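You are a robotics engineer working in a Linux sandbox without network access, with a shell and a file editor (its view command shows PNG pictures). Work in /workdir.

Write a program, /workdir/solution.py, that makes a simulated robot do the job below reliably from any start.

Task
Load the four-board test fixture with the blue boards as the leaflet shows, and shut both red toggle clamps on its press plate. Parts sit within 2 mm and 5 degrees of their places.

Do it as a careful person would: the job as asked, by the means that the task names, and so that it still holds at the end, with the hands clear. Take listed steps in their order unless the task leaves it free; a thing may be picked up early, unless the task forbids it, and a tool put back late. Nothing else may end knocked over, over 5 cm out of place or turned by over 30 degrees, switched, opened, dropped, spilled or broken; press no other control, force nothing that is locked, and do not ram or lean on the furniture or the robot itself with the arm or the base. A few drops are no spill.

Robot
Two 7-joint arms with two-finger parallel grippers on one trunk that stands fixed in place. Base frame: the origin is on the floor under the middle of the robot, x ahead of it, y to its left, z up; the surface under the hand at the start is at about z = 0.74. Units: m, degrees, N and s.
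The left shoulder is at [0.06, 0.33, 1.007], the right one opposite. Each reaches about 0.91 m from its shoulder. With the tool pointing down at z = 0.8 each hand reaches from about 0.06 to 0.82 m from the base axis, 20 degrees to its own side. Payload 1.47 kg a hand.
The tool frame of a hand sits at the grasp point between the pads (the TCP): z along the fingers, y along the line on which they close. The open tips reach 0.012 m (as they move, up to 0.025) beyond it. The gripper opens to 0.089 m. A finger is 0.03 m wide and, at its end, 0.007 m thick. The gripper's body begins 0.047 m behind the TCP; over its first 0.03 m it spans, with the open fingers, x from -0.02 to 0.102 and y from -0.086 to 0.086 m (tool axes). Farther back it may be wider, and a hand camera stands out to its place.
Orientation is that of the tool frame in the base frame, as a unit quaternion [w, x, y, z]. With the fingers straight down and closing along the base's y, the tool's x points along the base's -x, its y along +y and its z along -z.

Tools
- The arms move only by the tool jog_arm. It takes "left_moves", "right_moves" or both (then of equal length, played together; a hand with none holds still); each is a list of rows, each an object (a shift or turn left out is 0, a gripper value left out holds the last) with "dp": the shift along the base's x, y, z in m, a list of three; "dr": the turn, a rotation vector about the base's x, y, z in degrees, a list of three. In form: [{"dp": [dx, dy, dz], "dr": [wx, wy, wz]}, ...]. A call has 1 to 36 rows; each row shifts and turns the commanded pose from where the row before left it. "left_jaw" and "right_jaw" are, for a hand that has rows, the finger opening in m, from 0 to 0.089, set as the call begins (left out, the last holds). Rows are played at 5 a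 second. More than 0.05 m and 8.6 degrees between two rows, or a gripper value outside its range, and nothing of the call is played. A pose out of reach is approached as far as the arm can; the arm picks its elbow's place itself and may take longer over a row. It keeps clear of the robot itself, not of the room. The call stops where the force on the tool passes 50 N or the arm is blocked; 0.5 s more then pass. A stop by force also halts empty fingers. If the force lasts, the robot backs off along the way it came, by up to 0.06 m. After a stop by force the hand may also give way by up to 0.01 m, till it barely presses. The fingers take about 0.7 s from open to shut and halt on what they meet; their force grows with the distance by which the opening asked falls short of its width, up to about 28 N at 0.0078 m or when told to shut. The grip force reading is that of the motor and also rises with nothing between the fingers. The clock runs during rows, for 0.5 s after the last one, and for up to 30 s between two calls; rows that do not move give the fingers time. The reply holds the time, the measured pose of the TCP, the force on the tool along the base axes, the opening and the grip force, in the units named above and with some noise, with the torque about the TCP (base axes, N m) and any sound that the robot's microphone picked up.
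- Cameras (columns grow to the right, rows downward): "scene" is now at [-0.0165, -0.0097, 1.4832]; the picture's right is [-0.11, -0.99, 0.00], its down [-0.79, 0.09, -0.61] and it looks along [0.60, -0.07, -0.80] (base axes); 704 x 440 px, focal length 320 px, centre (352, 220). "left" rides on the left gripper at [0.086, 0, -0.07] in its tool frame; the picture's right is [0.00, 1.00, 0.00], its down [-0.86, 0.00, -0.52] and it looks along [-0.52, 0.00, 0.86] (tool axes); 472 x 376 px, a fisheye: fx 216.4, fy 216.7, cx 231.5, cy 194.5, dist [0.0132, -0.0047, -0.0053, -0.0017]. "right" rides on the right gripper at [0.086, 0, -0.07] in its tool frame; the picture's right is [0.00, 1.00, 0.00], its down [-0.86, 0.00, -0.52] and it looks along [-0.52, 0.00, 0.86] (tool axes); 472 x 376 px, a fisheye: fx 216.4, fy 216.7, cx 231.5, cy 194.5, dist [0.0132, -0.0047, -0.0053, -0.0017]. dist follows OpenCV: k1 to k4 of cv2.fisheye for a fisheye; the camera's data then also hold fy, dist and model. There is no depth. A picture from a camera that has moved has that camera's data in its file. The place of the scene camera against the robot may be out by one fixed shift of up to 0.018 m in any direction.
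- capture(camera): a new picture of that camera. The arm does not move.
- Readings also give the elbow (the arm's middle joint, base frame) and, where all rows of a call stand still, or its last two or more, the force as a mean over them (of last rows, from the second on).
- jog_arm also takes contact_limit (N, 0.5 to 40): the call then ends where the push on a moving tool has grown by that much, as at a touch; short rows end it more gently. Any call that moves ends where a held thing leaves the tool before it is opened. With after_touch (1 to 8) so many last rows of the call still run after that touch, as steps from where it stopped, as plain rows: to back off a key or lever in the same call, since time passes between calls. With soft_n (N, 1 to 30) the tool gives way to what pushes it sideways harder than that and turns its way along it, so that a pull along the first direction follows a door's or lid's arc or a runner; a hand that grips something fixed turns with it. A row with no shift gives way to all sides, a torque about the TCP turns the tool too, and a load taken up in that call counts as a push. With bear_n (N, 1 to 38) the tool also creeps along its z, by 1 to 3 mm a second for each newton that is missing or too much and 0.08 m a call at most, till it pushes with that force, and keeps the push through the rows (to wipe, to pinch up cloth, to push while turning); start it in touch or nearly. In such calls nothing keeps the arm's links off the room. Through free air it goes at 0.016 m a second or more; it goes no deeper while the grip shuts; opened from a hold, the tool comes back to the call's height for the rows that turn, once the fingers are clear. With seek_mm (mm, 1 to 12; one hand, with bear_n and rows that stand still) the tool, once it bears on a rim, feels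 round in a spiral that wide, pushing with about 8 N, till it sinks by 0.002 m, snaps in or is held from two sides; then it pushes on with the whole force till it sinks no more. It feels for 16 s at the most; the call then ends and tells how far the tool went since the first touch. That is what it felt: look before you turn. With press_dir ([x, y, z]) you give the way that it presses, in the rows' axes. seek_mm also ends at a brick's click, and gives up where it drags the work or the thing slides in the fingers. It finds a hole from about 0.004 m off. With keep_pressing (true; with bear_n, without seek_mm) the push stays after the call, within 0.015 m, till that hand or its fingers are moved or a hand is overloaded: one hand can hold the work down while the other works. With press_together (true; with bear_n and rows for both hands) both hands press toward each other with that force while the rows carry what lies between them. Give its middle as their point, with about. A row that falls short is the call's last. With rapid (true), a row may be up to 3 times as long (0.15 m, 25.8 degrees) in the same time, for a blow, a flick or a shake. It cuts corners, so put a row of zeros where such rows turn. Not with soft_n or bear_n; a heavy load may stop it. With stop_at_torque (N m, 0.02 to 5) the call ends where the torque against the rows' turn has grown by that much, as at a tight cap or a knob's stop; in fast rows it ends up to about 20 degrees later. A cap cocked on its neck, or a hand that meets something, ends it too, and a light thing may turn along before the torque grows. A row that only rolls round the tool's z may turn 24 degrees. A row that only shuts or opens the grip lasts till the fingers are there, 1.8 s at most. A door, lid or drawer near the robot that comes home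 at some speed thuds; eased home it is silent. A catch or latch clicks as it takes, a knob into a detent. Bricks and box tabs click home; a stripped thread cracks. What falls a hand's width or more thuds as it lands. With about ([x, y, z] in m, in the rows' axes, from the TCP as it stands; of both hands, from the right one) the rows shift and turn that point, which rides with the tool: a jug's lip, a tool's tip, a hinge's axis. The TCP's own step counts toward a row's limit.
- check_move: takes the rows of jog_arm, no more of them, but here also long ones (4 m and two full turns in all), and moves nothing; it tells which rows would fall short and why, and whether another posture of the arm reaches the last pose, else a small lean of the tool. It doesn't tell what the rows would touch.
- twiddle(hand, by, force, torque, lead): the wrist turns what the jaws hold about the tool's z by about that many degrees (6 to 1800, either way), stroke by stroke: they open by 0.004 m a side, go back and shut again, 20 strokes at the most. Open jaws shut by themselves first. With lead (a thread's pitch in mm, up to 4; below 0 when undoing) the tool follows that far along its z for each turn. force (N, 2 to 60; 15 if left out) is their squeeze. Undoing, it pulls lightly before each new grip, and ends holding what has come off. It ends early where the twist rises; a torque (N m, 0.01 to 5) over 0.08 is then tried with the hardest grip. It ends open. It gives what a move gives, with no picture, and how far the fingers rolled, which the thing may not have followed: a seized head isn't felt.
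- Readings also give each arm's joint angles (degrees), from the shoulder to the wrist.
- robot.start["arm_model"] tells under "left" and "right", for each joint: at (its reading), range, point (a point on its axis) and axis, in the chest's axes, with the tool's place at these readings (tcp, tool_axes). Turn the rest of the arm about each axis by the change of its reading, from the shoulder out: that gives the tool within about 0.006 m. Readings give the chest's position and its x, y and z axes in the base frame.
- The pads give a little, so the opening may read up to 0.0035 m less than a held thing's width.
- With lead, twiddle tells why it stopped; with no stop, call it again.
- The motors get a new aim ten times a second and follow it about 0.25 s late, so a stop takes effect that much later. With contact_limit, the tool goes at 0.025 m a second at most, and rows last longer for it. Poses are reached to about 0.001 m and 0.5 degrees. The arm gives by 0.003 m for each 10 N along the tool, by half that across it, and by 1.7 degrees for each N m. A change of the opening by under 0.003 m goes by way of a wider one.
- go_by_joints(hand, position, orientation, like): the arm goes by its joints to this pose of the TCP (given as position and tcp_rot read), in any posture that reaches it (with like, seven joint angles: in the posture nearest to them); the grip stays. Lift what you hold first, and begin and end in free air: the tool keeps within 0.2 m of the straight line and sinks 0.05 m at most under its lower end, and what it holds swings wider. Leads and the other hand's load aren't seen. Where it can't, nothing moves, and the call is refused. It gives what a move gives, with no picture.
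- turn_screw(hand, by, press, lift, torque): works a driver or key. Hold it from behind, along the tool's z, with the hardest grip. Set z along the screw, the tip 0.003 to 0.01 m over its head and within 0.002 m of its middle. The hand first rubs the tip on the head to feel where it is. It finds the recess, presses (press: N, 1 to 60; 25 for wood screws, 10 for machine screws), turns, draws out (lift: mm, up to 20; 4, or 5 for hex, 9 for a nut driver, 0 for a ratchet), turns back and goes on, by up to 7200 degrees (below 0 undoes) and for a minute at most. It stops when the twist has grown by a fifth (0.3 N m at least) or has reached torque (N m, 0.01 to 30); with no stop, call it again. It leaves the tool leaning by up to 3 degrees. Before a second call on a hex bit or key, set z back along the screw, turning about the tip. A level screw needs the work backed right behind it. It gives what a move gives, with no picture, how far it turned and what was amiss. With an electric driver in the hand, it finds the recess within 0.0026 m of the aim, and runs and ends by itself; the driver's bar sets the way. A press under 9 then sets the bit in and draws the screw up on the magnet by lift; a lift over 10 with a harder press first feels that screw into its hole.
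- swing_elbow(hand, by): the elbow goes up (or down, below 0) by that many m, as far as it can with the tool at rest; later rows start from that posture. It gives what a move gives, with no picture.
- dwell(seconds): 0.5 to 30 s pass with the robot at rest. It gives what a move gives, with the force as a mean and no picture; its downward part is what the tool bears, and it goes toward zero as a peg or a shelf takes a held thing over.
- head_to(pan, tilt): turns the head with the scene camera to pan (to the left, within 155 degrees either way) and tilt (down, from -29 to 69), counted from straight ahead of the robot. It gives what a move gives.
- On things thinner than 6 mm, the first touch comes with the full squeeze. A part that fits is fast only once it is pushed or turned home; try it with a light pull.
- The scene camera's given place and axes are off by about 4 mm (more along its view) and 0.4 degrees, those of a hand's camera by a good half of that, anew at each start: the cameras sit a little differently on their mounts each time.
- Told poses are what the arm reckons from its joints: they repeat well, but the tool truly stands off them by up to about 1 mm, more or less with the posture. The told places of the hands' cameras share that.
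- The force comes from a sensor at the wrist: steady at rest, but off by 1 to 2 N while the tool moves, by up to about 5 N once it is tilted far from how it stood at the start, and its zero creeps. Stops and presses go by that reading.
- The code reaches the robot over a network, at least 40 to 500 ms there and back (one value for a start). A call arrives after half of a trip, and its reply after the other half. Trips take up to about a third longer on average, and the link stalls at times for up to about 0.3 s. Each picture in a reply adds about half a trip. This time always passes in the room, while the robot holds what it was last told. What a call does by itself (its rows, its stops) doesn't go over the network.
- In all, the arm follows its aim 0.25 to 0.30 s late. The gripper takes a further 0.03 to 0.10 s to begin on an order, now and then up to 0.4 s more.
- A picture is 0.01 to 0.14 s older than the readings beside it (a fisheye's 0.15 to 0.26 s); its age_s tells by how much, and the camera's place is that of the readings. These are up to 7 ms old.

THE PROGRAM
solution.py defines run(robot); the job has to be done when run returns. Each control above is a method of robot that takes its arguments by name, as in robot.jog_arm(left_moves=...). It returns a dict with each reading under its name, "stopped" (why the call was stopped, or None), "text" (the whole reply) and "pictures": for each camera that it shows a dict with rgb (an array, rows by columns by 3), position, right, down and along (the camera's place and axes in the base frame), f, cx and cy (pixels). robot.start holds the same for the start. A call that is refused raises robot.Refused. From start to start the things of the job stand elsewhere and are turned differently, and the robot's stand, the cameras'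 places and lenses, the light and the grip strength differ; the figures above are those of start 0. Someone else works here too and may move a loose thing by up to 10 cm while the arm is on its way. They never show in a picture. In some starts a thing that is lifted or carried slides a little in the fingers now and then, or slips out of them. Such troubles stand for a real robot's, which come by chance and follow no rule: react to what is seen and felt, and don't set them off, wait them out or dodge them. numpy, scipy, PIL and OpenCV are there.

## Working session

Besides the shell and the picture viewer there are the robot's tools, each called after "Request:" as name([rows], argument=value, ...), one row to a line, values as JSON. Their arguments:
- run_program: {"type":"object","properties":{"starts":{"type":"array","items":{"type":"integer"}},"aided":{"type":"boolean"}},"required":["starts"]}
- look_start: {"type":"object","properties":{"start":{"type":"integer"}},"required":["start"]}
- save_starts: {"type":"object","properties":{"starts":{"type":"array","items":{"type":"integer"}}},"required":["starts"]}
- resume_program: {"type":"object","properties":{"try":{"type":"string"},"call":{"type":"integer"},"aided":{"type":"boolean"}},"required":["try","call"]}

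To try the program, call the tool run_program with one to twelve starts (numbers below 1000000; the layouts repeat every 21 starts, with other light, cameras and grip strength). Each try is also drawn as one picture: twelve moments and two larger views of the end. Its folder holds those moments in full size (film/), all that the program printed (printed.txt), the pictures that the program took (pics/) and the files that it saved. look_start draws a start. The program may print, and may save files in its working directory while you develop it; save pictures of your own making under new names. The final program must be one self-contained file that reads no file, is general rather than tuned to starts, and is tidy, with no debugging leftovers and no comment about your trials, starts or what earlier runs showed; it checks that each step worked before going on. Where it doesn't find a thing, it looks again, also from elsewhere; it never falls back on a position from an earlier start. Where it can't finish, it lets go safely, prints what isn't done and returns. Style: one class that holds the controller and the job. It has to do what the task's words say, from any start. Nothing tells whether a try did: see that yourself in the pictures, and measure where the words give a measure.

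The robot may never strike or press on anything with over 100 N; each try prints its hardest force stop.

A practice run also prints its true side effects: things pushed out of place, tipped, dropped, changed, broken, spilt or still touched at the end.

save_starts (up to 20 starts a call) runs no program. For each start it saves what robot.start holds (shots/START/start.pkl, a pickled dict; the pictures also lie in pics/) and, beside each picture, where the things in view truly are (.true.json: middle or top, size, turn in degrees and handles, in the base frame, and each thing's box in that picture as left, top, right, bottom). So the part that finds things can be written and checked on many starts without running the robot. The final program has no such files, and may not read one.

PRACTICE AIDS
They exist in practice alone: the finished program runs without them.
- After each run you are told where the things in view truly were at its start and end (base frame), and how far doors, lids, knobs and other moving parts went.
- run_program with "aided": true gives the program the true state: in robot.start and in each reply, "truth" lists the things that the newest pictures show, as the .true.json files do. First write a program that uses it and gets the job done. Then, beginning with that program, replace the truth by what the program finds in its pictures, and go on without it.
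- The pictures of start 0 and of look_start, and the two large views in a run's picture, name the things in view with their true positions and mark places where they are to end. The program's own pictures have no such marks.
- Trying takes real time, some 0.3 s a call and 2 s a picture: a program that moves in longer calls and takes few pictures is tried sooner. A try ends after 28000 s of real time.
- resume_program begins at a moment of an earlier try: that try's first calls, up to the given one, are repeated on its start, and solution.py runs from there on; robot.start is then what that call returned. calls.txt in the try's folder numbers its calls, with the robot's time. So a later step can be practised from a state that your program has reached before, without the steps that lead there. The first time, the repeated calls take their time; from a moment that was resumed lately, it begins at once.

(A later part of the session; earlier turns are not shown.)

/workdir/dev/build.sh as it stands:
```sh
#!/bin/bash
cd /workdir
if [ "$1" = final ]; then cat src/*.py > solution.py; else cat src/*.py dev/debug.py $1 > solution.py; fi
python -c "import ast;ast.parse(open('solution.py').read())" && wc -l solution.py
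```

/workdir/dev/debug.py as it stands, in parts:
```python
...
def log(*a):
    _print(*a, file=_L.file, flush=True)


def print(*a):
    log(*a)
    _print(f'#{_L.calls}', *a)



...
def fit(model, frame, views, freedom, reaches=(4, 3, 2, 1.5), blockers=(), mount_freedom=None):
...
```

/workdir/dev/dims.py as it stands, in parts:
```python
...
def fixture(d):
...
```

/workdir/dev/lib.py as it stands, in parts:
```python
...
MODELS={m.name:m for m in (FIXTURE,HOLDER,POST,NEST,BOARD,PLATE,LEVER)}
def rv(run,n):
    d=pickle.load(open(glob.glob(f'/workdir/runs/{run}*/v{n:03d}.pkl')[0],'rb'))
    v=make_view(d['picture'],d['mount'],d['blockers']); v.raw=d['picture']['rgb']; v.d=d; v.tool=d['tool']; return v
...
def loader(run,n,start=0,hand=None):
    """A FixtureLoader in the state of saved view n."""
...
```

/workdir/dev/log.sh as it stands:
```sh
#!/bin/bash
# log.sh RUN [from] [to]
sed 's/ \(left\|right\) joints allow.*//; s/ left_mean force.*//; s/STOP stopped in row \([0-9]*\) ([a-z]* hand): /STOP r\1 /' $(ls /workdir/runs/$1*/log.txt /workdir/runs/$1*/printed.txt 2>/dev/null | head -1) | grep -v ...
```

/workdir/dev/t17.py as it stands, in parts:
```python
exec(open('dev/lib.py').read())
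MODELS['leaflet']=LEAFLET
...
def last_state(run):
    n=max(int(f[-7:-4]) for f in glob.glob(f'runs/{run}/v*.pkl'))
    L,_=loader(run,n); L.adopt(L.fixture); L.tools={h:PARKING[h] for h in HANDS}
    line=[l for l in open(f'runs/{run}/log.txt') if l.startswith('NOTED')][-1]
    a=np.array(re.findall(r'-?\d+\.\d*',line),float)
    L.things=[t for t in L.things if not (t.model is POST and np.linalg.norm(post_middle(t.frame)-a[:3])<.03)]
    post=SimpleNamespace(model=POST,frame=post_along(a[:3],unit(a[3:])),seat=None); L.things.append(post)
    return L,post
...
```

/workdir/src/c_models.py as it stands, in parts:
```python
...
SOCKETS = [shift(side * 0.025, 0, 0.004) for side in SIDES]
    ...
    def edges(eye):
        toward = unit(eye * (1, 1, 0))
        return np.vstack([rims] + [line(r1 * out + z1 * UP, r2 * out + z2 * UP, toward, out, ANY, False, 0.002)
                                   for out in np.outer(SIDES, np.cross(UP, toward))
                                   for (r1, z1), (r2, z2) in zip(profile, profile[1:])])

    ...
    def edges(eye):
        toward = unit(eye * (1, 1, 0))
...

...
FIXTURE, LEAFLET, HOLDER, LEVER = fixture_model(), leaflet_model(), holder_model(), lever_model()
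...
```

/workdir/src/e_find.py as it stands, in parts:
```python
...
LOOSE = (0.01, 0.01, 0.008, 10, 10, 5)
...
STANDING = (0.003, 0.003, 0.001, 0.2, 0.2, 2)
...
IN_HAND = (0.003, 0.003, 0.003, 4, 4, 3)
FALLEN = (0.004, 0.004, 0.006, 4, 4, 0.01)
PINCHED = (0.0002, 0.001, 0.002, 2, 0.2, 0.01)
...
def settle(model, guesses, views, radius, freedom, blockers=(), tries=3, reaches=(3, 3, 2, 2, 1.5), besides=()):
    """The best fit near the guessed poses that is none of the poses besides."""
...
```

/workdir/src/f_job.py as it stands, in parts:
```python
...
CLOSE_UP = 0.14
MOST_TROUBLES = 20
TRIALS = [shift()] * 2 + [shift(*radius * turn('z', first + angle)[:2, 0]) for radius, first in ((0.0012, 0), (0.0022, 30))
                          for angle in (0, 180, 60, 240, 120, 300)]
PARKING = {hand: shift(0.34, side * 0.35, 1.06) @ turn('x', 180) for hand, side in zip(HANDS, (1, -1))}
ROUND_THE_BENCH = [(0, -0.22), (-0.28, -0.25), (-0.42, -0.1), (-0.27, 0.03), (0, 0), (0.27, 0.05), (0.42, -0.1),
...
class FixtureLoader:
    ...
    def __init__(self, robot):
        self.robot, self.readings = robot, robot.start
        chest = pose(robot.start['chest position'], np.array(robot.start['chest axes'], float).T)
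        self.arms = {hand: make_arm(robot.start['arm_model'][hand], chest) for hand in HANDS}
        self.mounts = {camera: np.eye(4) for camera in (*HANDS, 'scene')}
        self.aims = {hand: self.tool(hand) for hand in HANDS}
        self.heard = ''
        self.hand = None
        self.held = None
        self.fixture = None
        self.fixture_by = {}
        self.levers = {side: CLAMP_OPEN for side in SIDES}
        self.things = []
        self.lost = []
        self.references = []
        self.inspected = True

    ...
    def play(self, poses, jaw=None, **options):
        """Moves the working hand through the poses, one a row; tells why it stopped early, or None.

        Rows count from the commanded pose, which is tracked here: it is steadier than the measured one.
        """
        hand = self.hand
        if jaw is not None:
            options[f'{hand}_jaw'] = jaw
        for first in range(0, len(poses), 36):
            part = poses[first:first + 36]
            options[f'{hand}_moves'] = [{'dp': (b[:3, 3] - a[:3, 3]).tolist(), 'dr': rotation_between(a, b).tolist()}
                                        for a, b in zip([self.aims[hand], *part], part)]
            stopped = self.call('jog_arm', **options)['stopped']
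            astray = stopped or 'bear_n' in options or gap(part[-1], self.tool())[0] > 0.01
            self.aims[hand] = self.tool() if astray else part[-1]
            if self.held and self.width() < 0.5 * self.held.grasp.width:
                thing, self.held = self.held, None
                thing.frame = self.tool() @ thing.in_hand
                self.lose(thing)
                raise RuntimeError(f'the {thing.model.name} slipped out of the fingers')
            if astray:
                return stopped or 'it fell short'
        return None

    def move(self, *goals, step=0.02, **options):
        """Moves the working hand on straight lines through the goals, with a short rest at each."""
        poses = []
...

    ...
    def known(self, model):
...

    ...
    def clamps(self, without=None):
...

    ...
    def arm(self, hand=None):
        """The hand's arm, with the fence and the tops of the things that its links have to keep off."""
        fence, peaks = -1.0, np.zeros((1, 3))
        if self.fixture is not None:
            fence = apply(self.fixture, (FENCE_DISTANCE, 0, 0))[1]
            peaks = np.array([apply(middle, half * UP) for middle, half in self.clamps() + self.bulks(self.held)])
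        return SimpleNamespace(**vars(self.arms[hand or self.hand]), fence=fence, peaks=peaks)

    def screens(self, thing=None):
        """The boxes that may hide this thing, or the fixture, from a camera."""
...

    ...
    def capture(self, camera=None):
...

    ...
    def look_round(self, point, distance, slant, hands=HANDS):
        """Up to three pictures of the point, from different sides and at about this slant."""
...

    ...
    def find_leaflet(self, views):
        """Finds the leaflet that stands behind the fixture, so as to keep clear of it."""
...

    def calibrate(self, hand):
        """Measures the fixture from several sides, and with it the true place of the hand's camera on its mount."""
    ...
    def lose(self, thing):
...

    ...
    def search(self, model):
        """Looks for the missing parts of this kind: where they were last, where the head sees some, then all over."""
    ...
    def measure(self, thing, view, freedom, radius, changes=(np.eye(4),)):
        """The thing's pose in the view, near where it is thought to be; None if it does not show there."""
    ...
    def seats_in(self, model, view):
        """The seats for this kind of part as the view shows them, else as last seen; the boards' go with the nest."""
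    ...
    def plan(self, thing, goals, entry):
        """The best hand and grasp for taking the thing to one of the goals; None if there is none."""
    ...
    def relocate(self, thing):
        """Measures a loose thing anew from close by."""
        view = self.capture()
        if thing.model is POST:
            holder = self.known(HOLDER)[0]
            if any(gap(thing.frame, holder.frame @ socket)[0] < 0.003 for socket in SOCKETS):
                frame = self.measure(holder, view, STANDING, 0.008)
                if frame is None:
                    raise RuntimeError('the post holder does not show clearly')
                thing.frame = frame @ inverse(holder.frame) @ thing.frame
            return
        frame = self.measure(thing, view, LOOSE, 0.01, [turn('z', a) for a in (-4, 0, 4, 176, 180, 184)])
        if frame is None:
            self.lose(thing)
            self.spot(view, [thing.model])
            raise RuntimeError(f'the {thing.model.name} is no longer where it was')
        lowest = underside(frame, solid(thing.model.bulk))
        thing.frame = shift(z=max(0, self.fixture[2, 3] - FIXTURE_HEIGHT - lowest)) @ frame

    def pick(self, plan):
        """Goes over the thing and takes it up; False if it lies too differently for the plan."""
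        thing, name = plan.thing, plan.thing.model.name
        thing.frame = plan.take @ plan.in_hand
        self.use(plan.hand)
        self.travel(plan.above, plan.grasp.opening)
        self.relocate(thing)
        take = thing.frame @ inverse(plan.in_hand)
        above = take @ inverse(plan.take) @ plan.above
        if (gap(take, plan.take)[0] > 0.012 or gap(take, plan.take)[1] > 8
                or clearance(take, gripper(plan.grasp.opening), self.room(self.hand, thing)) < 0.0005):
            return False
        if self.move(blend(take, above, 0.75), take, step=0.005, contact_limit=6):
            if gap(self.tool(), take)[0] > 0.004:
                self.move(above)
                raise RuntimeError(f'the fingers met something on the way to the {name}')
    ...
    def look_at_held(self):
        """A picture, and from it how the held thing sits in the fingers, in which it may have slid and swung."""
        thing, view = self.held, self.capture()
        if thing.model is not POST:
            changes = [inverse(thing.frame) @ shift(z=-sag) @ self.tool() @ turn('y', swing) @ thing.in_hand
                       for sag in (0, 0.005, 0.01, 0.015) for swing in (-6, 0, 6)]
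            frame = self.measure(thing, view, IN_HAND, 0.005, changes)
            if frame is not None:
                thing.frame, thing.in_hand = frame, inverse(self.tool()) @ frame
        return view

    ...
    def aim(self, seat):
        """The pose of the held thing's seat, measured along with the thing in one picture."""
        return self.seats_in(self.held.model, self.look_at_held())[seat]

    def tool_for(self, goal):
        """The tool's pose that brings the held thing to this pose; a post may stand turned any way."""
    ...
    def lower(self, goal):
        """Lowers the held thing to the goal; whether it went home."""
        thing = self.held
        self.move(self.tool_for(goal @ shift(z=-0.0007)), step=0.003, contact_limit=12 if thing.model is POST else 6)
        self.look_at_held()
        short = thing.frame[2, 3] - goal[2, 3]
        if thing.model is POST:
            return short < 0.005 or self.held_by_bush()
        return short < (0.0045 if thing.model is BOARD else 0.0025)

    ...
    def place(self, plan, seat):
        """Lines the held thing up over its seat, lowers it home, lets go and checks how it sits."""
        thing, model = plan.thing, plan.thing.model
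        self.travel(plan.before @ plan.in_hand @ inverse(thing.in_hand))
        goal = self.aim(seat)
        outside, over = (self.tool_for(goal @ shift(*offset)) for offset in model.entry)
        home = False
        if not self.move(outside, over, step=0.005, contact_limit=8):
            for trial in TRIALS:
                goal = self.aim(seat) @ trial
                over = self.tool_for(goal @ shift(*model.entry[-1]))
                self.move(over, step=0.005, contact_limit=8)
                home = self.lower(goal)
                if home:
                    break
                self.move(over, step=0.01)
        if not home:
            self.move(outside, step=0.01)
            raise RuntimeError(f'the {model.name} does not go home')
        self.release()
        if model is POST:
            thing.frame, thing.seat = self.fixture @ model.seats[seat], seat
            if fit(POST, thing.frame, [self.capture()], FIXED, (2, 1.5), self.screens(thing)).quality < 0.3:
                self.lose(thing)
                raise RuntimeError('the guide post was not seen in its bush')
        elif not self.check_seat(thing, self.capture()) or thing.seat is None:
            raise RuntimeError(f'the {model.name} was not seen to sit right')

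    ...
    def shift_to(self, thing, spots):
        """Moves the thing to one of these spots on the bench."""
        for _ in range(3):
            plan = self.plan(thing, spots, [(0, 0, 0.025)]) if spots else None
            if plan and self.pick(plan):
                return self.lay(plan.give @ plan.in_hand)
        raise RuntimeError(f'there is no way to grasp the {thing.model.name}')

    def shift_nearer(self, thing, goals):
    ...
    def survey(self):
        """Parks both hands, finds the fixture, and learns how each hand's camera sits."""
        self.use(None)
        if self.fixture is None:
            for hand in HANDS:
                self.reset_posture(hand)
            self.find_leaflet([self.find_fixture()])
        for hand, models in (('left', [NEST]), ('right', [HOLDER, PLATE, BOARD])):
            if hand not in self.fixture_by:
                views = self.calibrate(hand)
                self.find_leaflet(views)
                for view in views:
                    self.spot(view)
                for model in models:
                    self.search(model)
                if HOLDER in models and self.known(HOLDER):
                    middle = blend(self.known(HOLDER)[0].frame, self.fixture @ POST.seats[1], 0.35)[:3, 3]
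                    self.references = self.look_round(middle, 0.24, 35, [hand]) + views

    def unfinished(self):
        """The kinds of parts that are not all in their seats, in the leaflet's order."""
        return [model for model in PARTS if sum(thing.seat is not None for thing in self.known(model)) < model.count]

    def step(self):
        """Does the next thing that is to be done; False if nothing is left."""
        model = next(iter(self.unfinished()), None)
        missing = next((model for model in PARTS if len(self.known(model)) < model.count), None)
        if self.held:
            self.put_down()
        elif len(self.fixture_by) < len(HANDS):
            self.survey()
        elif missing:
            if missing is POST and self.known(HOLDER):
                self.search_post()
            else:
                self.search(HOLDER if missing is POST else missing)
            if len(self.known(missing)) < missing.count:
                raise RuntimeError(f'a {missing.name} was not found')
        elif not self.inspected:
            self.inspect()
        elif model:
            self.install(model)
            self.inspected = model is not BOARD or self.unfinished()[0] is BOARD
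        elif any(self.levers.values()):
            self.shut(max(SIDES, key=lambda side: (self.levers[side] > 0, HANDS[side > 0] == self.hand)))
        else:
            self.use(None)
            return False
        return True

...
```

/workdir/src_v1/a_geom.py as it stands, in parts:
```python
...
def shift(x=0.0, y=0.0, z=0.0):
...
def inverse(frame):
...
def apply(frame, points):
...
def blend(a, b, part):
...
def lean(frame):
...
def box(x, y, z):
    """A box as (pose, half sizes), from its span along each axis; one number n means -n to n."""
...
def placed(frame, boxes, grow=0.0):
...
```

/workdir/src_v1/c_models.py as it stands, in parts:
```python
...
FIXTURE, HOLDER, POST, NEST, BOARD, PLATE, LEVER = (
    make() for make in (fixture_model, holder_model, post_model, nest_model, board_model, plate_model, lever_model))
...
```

```bash
cd /workdir && W=170 dev/log.sh 015_start53 53 76 | grep -v -E 'picture|fit fixture' | sed "s/'contact_limit'/cl/; s/the force on the tool.*//" | cut -c1-130 | uniq | head -40; grep -A1 'plan guide' runs/015_start53/log.txt | grep plan | head -4
```

```text
 fit guide post v[18, 19, 20] q0.52 n57 [741.9 111.3 744.3] yaw 89.81 lean 91.56 moved [0.7 2.1 3.3] [ 0.4 1.6 -0. ]
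NOTED [0.7417 0.0748 0.745 ] way [-0.01 -1. -0. ]
== inspect (call 53)
== install guide post (call 53)
== pick guide post (call 53)
 #54 t175.1 jog r r36 {'right_jaw': 0.026} -> [ 746.1 -212.2 915.4] w25.5 F[0.1, 0.1, -0.1]
 #55 t178.6 jog r r14 {'right_jaw': 0.026} -> [ 753.7 -283.2 860.8] w25.5 F[-0.2, -0.1, -0.1]
 TRUTH guide post [0.741, 0.075, 0.745] 1.0 90
 TRUTH guide post [0.758, -0.275, 0.78] 90.0 0
 fit post holder v[21] q1.00 n57 [ 758.6 -247.9 740. ] yaw 90.17 lean 0.04 moved [ 5.9 -0.5 0.2] [ 0. 0. -0.]
 #57 t182.2 jog r r12 {cl: 6} -> [ 754.7 -277.3 815.7] w25.5 F[0.4, -0.1, -0.2]
 #58 t183.6 jog r r2 {'right_jaw': 0} -> [ 754.8 -277.6 816.1] w9.9 F[0.4, -0.3, 0.5]
 #59 t186.6 jog r r11 {cl: 20} -> [ 754.7 -277.3 861.5] w9.9 F[-0.2, -0.1, -0.6]
== place guide post (call 59)
 #60 t194.8 jog r r36 {} -> [689.8 -89.3 937.4] w9.9 F[0.2, -0.5, -0.5]
 #61 t202.2 jog r r33 {} -> [690.3 148.4 885.3] w9.9 F[0.1, -0.4, -0.5]
 TRUTH guide post [0.741, 0.075, 0.745] 1.0 90
 TRUTH guide post [0.692, 0.153, 0.85] 120.0 0
 #63 t204.6 jog r r6 {cl: 8} -> [688.5 149.7 870.7] w9.9 F[0.3, -0.5, -0.6]
 TRUTH guide post [0.741, 0.075, 0.745] 1.0 90
 TRUTH guide post [0.69, 0.154, 0.835] 120.0 0
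 #65 t206.2 jog r r2 {cl: 8} -> [688.4 149.8 870.8] w9.9 F[0.0, -0.1, -0.4]
 #66 t209.4 jog r r13 {cl: 12} -> [688.7 150.9 854. ] w9.9 F[0.2, -0.3, 0.0] STOP r12 
 TRUTH guide post [0.741, 0.075, 0.745] 1.0 90
 TRUTH guide post [0.69, 0.155, 0.818] 119.0 3
== held_by_bush (call 67)
 #68 t210.9 jog r r2 {} -> [688.3 150. 856.7] w9.9 F[0.0, 0.1, -0.5]
 #69 t212.7 jog r r5 {cl: 4} -> [683.8 151.5 856.5] w9.9 F[0.0, 0.0, -0.5]
 #70 t214.1 jog r r3 {} -> [687.7 150.1 856.5] w9.9 F[0.1, -0.3, -0.4]
 #71 t215.5 jog r r3 {} -> [687. 148.9 869.8] w9.9 F[0.0, -0.3, -0.5]
 TRUTH guide post [0.741, 0.075, 0.745] 1.0 90
 TRUTH guide post [0.688, 0.153, 0.835] 119.0 4
 #73 t216.9 jog r r2 {cl: 8} -> [687. 149.1 869.9] w9.9 F[0.1, -0.4, -0.5]
 #74 t220.1 jog r r13 {cl: 12} -> [687.4 150.8 853.8] w9.9 F[0.1, -0.3, 0.8] STOP r12 
 TRUTH guide post [0.741, 0.075, 0.745] 1.0 90
 TRUTH guide post [0.689, 0.154, 0.818] 119.0 6
== held_by_bush (call 75)
 #76 t221.6 jog r r2 {} -> [687.4 149.6 856.6] w9.9 F[-0.2, -0.5, -0.7]
    plan guide post at [ 758.1 -278.8  743.7] yaw 90.20 lean 0.04: right cost 1.47 lean 30/30 w 0.01 goal 0 0.4s
    plan guide post at [ 758.  -228.8  743.8] yaw 90.20 lean 0.04: right cost 1.12 lean 30/30 w 0.01 goal 0 0.4s
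    plan guide post at [ 758.1 -278.8  743.7] yaw 90.20 lean 0.04: right cost 1.60 lean 42/42 w 0.01 goal 0 4.4s
    plan guide post at [741.9 111.3 745. ] yaw -0.39 lean 90.00: None 0.1s
```

```bash
cd /workdir && cat > dev/t19.py <<'E'
exec(open('dev/lib.py').read())
MODELS['leaflet']=LEAFLET
import re
def both(eye):
    out=[HOLDER.edges]
    for s in SOCKETS:
        e=POST.edges(apply(inverse(s),eye)); e[:,:3]+=s[:3,3]; out.append(e[e[:,2]>0.021])
    return np.vstack(out)
H2=SimpleNamespace(name='h2',edges=both,solids=HOLDER.solids[:1])
rows=[]
for run in sorted(glob.glob('runs/01[2345]*')):
    run=run[5:]; log=open(f'runs/{run}/log.txt').read()
    pre=log[:log.index('== pick')]; ns=[int(n) for n in re.findall(r'picture v(\d+) right',pre)]
    hv=int(re.search(r'picture v(\d+) right',log[log.index('== pick'):])[1])
    L,v=loader(run,hv); views=[rv(run,n) for n in ns[-3:]]
    tr=shift(round(L.fixture[0,3]-.038,2)+.038+.12,round(L.fixture[1,3],2)-.3,.74)
    h=L.known(HOLDER)[0]; sc=L.screens(h)[:-5] if 0 else L.clamps()+placed(L.fixture,[box(.158,.083,(-.042,-.002))])
    e=lambda f:(f[:3,3]-tr[:3,3])*1e3
    hov=settle(HOLDER,[h.frame],[v],0.008,STANDING,sc).frame
    a=settle(HOLDER,[h.frame],views,0.008,STANDING,sc); b=fit(H2,a.frame,views,STANDING,(3,2,2,1.5),sc)
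    ps=[fit(POST,b.frame@s,views,(.002,.002,.0003,.1,.1,.01),(3,2,2,1.5),sc+placed(b.frame,HOLDER.bulk[:1])) for s in SOCKETS]
    hov2=fit(H2,b.frame,[v],STANDING,(3,2,2,1.5),sc).frame
    fe=(L.fixture[:2,3]-tr[:2,3]+(.12,-.3))*1e3
    pm=(ps[0].frame[:3,3]+ps[1].frame[:3,3])/2-tr[:3,3]
    rows.append(np.r_[180-lean(v.tool),fe,e(h.frame)[:2],e(hov)[:2],e(a.frame),e(b.frame),pm[:2]*1e3,e(hov2)[:2]])
rows=np.array(rows); np.set_printoptions(precision=1)
print('lean | fixture | first | hover | refs | refs+posts | posts | hover+posts')
print('mean',rows.mean(0)); print('std ',rows.std(0)); print('max ',np.abs(rows).max(0))
print(rows[rows[:,0]>25][:14])
E
python dev/t19.py
```

```text
lean | fixture | first | hover | refs | refs+posts | posts | hover+posts
mean [24.8  0.1  0.3  0.6 -0.9  0.3  0.5  0.4  0.3  0.4  0.2  0.4  0.5  0.1  0.4  0.3  0.4]
std  [11.1  0.5  0.6  1.1  1.9  0.7  0.8  0.6  0.7  0.3  0.5  0.7  0.3  0.5  0.7  0.6  0.8]
max  [42.2  1.3  1.2  2.9  7.9  2.3  2.4  1.7  2.   0.9  1.4  1.7  1.4  1.1  1.5  2.   2.1]
[[30.1  0.4 -0.1  1.3 -1.4  1.   0.1  0.3 -0.2  0.4  0.2 -0.2  0.2  0.2 -0.2  0.9  0. ]
 [29.8  1.   1.1  1.6  0.1  1.6  1.4  1.7  2.  -0.1  1.4  1.7  0.3  1.1  1.4  1.5  1.6]
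 [36.  -0.1  0.7  0.5  0.1  0.5  1.7  0.8  1.  -0.2  0.6  1.   0.   0.9  1.   0.6  1.8]
 [36.2  0.3 -0.   0.3 -2.2  0.7  0.3  0.4 -0.6  0.9  0.1 -0.1  1.4 -0.   0.1  0.8  0.1]
 [42.1 -0.3  1.1  0.8  0.1  0.4  1.3  0.1  0.9  0.6  0.1  1.1  0.5  0.   1.1  0.5  1.1]
 [30.  -0.5 -1.1  1.2 -3.5 -0.8 -0.2 -0.5 -0.4  0.6 -0.5 -0.3  0.7 -0.6 -0.4 -0.7 -0.6]
 [42.1 -0.6  0.9  0.9 -0.6  0.   2.4 -0.5  1.3  0.8 -0.5  1.3  0.9 -0.6  1.3 -0.2  2.1]
 [35.9  0.2  0.1  0.5 -2.   0.8  0.8  0.3  0.  -0.   0.3  0.1 -0.1  0.4  0.1  0.8  0.8]
 [36.3  0.5 -0.1 -0.3 -1.7  0.4 -0.   0.4 -1.  -0.1  0.3 -0.7  0.   0.2 -0.7  0.4 -0.2]
 [29.8  1.3  1.1  1.4 -0.2  2.3  2.1  1.6  1.6  0.8  1.3  1.4  0.9  1.   1.5  2.   2.1]
 [42.1 -0.3  1.2  0.9  0.3  0.1  1.4  0.1  0.8  0.4  0.   1.1  0.3  0.2  1.   0.1  1.4]
 [30.1  0.5  0.   0.8 -2.4  0.6 -0.2  0.3 -0.8  0.1  0.2 -0.2  0.3  0.2 -0.2  0.6 -0.2]
 [42.2 -0.5  1.   0.3 -0.1 -0.   1.   0.1  1.2  0.3 -0.1  1.3 -0.  -0.2  1.3 -0.   1.1]
 [30.2 -0.4 -1.2  0.1 -3.8 -0.8 -0.1 -0.8 -0.2  0.7 -0.8 -0.2  0.8 -0.9 -0.2 -0.6 -0.4]]
```

```bash
cd /workdir && python - <<'E'
p='src/f_job.py'; s=open(p).read()
old=s[s.index("TRIALS = "):s.index("PARKING = ")]
s=s.replace(old,"TRIALS = [shift(0.0013 * x, 0.0013 * y) for x, y in ((0, 0), (0, 0), (1, 0), (-1, 0), (0, 1), (0, -1), (2, 0), (-2, 0))]\n")
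old=s[s.index("        view = self.capture()\n        if thing.model is POST:\n            holder"):s.index("        frame = self.measure(thing, view, LOOSE")]
s=s.replace(old,"        view = self.capture()\n")
s=s.replace("        self.relocate(thing)\n","        if thing.model is not POST:\n            self.relocate(thing)\n")
s=s.replace("        return self.seats_in(self.held.model, self.look_at_held())[seat]\n","        return self.tool_for(self.seats_in(self.held.model, self.look_at_held())[seat]) @ self.held.in_hand\n")
s=s.replace("        self.move(self.tool_for(goal @ shift(z=-0.0007)), step=0.003, contact_limit=12 if thing.model is POST else 6)\n",
"        step, force = (0.0012, 8) if thing.model is POST else (0.003, 6)\n        self.move(self.tool_for(goal @ shift(z=-0.0007)), step=step, contact_limit=force)\n")
old=s[s.index("                if HOLDER in models and self.known(HOLDER):"):s.index("    def unfinished")]
s=s.replace(old,'''
    def survey_posts(self):
        """Measures the posts in their holder from three sides; the pictures later show where one has fallen."""
        holder = self.known(HOLDER)[0]
        views = self.look_round(blend(holder.frame, self.fixture @ POST.seats[1], 0.35)[:3, 3], 0.24, 35, ['right'])
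        found = views and settle(HOLDER, [holder.frame], views, 0.012, STANDING, self.screens(holder)[:-2])
        if not found or found.quality < 0.5:
            self.things = [thing for thing in self.things if thing.model not in (HOLDER, POST)]
            raise RuntimeError('the post holder does not show clearly')
        holder.frame = found.frame
        for post, socket in zip(self.known(POST), SOCKETS):
            post.frame = fit(POST, holder.frame @ socket, views, UPRIGHT, blockers=self.screens(post)).frame
        self.references = views + self.overviews['right']

''')
s=s.replace("self.screens(holder)[:-2]","self.clamps()")
s=s.replace("                views = self.calibrate(hand)\n                self.find_leaflet(views)\n                for view in views:\n","                self.overviews[hand] = self.calibrate(hand)\n                self.find_leaflet(self.overviews[hand])\n                for view in self.overviews[hand]:\n")
s=s.replace("        self.references = []\n","        self.overviews = {}\n        self.references = []\n")
s=s.replace("        elif missing:\n","        elif self.known(HOLDER) and not self.references:\n            self.survey_posts()\n        elif missing:\n")
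open(p,'w').write(s)
p='src/e_find.py'; s=open(p).read()
s=s.replace("FALLEN = ","UPRIGHT = (0.002, 0.002, 0.0003, 0.1, 0.1, 0.01)\nFALLEN = ")
open(p,'w').write(s)
E
grep -n "model not in\|model in" src/f_job.py | head; dev/build.sh dev/inj3.py; W=170 dev/log.sh 015_start45 38 70 | grep -E 'fit|TRUTH' | uniq | cut -c1-110 | awk '!s[$0]++'
```

```text
334:        for model in models:
832:                for model in models:
841:            self.things = [thing for thing in self.things if thing.model not in (HOLDER, POST)]
850:        return [model for model in PARTS if sum(thing.seat is not None for thing in self.known(model)) < model.count]
855:        missing = next((model for model in PARTS if len(self.known(model)) < model.count), None)
899:        left = [f'{model.name} not in place' for model in self.unfinished()]
1887 solution.py
 TRUTH guide post [0.601, -0.345, 0.745] 5.0 90
 TRUTH guide post [0.758, -0.375, 0.78] 90.0 0
 fit guide post v[14, 15, 16, 17, 18, 19] q0.18 n57 [ 756.9 -325.3 744.1] yaw 89.98 lean 0.05 moved [ 0.6 -0.5
 fit guide post v[14, 15, 16, 17, 18, 19] q0.23 n64 [690.8 56.2 764.5] yaw -90.29 lean 0.00 moved [0.4 0.5 0. 
 fit guide post v[14, 15, 16, 17, 18, 19] q0.17 n65 [ 689.4 -155.4 764.5] yaw -90.29 lean 0.00 moved [-0. 0.1 
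 fit guide post v[20, 21, 22] q0.00 n0 [ 610. -381.9 745. ] yaw 10.00 lean 90.00 moved [-0. 10.4 -5.9] [0. 0. 
 fit guide post v[23, 24, 25] q0.28 n33 [ 602.1 -332.1 743.9] yaw 100.00 lean 49.57 moved [-7.4 11.8 -7.3] [-0
 fit guide post v[26, 27, 28] q0.26 n16 [ 627.1 -319.4 745. ] yaw -0.62 lean 90.53 moved [ 0. 12. -5.5] [ 1.2 
```

```bash
cd /workdir && python - <<'E'
p='src/f_job.py'; s=open(p).read()
s=s.replace("self.screens(thing)).quality < 0.3:","self.screens(thing)).quality < 0.45:")
s=s.replace("        raise RuntimeError(f'there is no way to grasp","        self.lose(thing)\n        raise RuntimeError(f'there is no way to grasp")
s=s.replace('''            plan = self.plan(thing, spots, [(0, 0, 0.025)]) if spots else None
            if plan and self.pick(plan):
''','''            plan = self.plan(thing, spots, [(0, 0, 0.025)]) if spots else None
            if plan is None:
                break
            if self.pick(plan):
''')
s=s.replace("MOST_TROUBLES = 20","MOST_TROUBLES = 16")
open(p,'w').write(s)
E
dev/build.sh
```

```text
1835 solution.py
```

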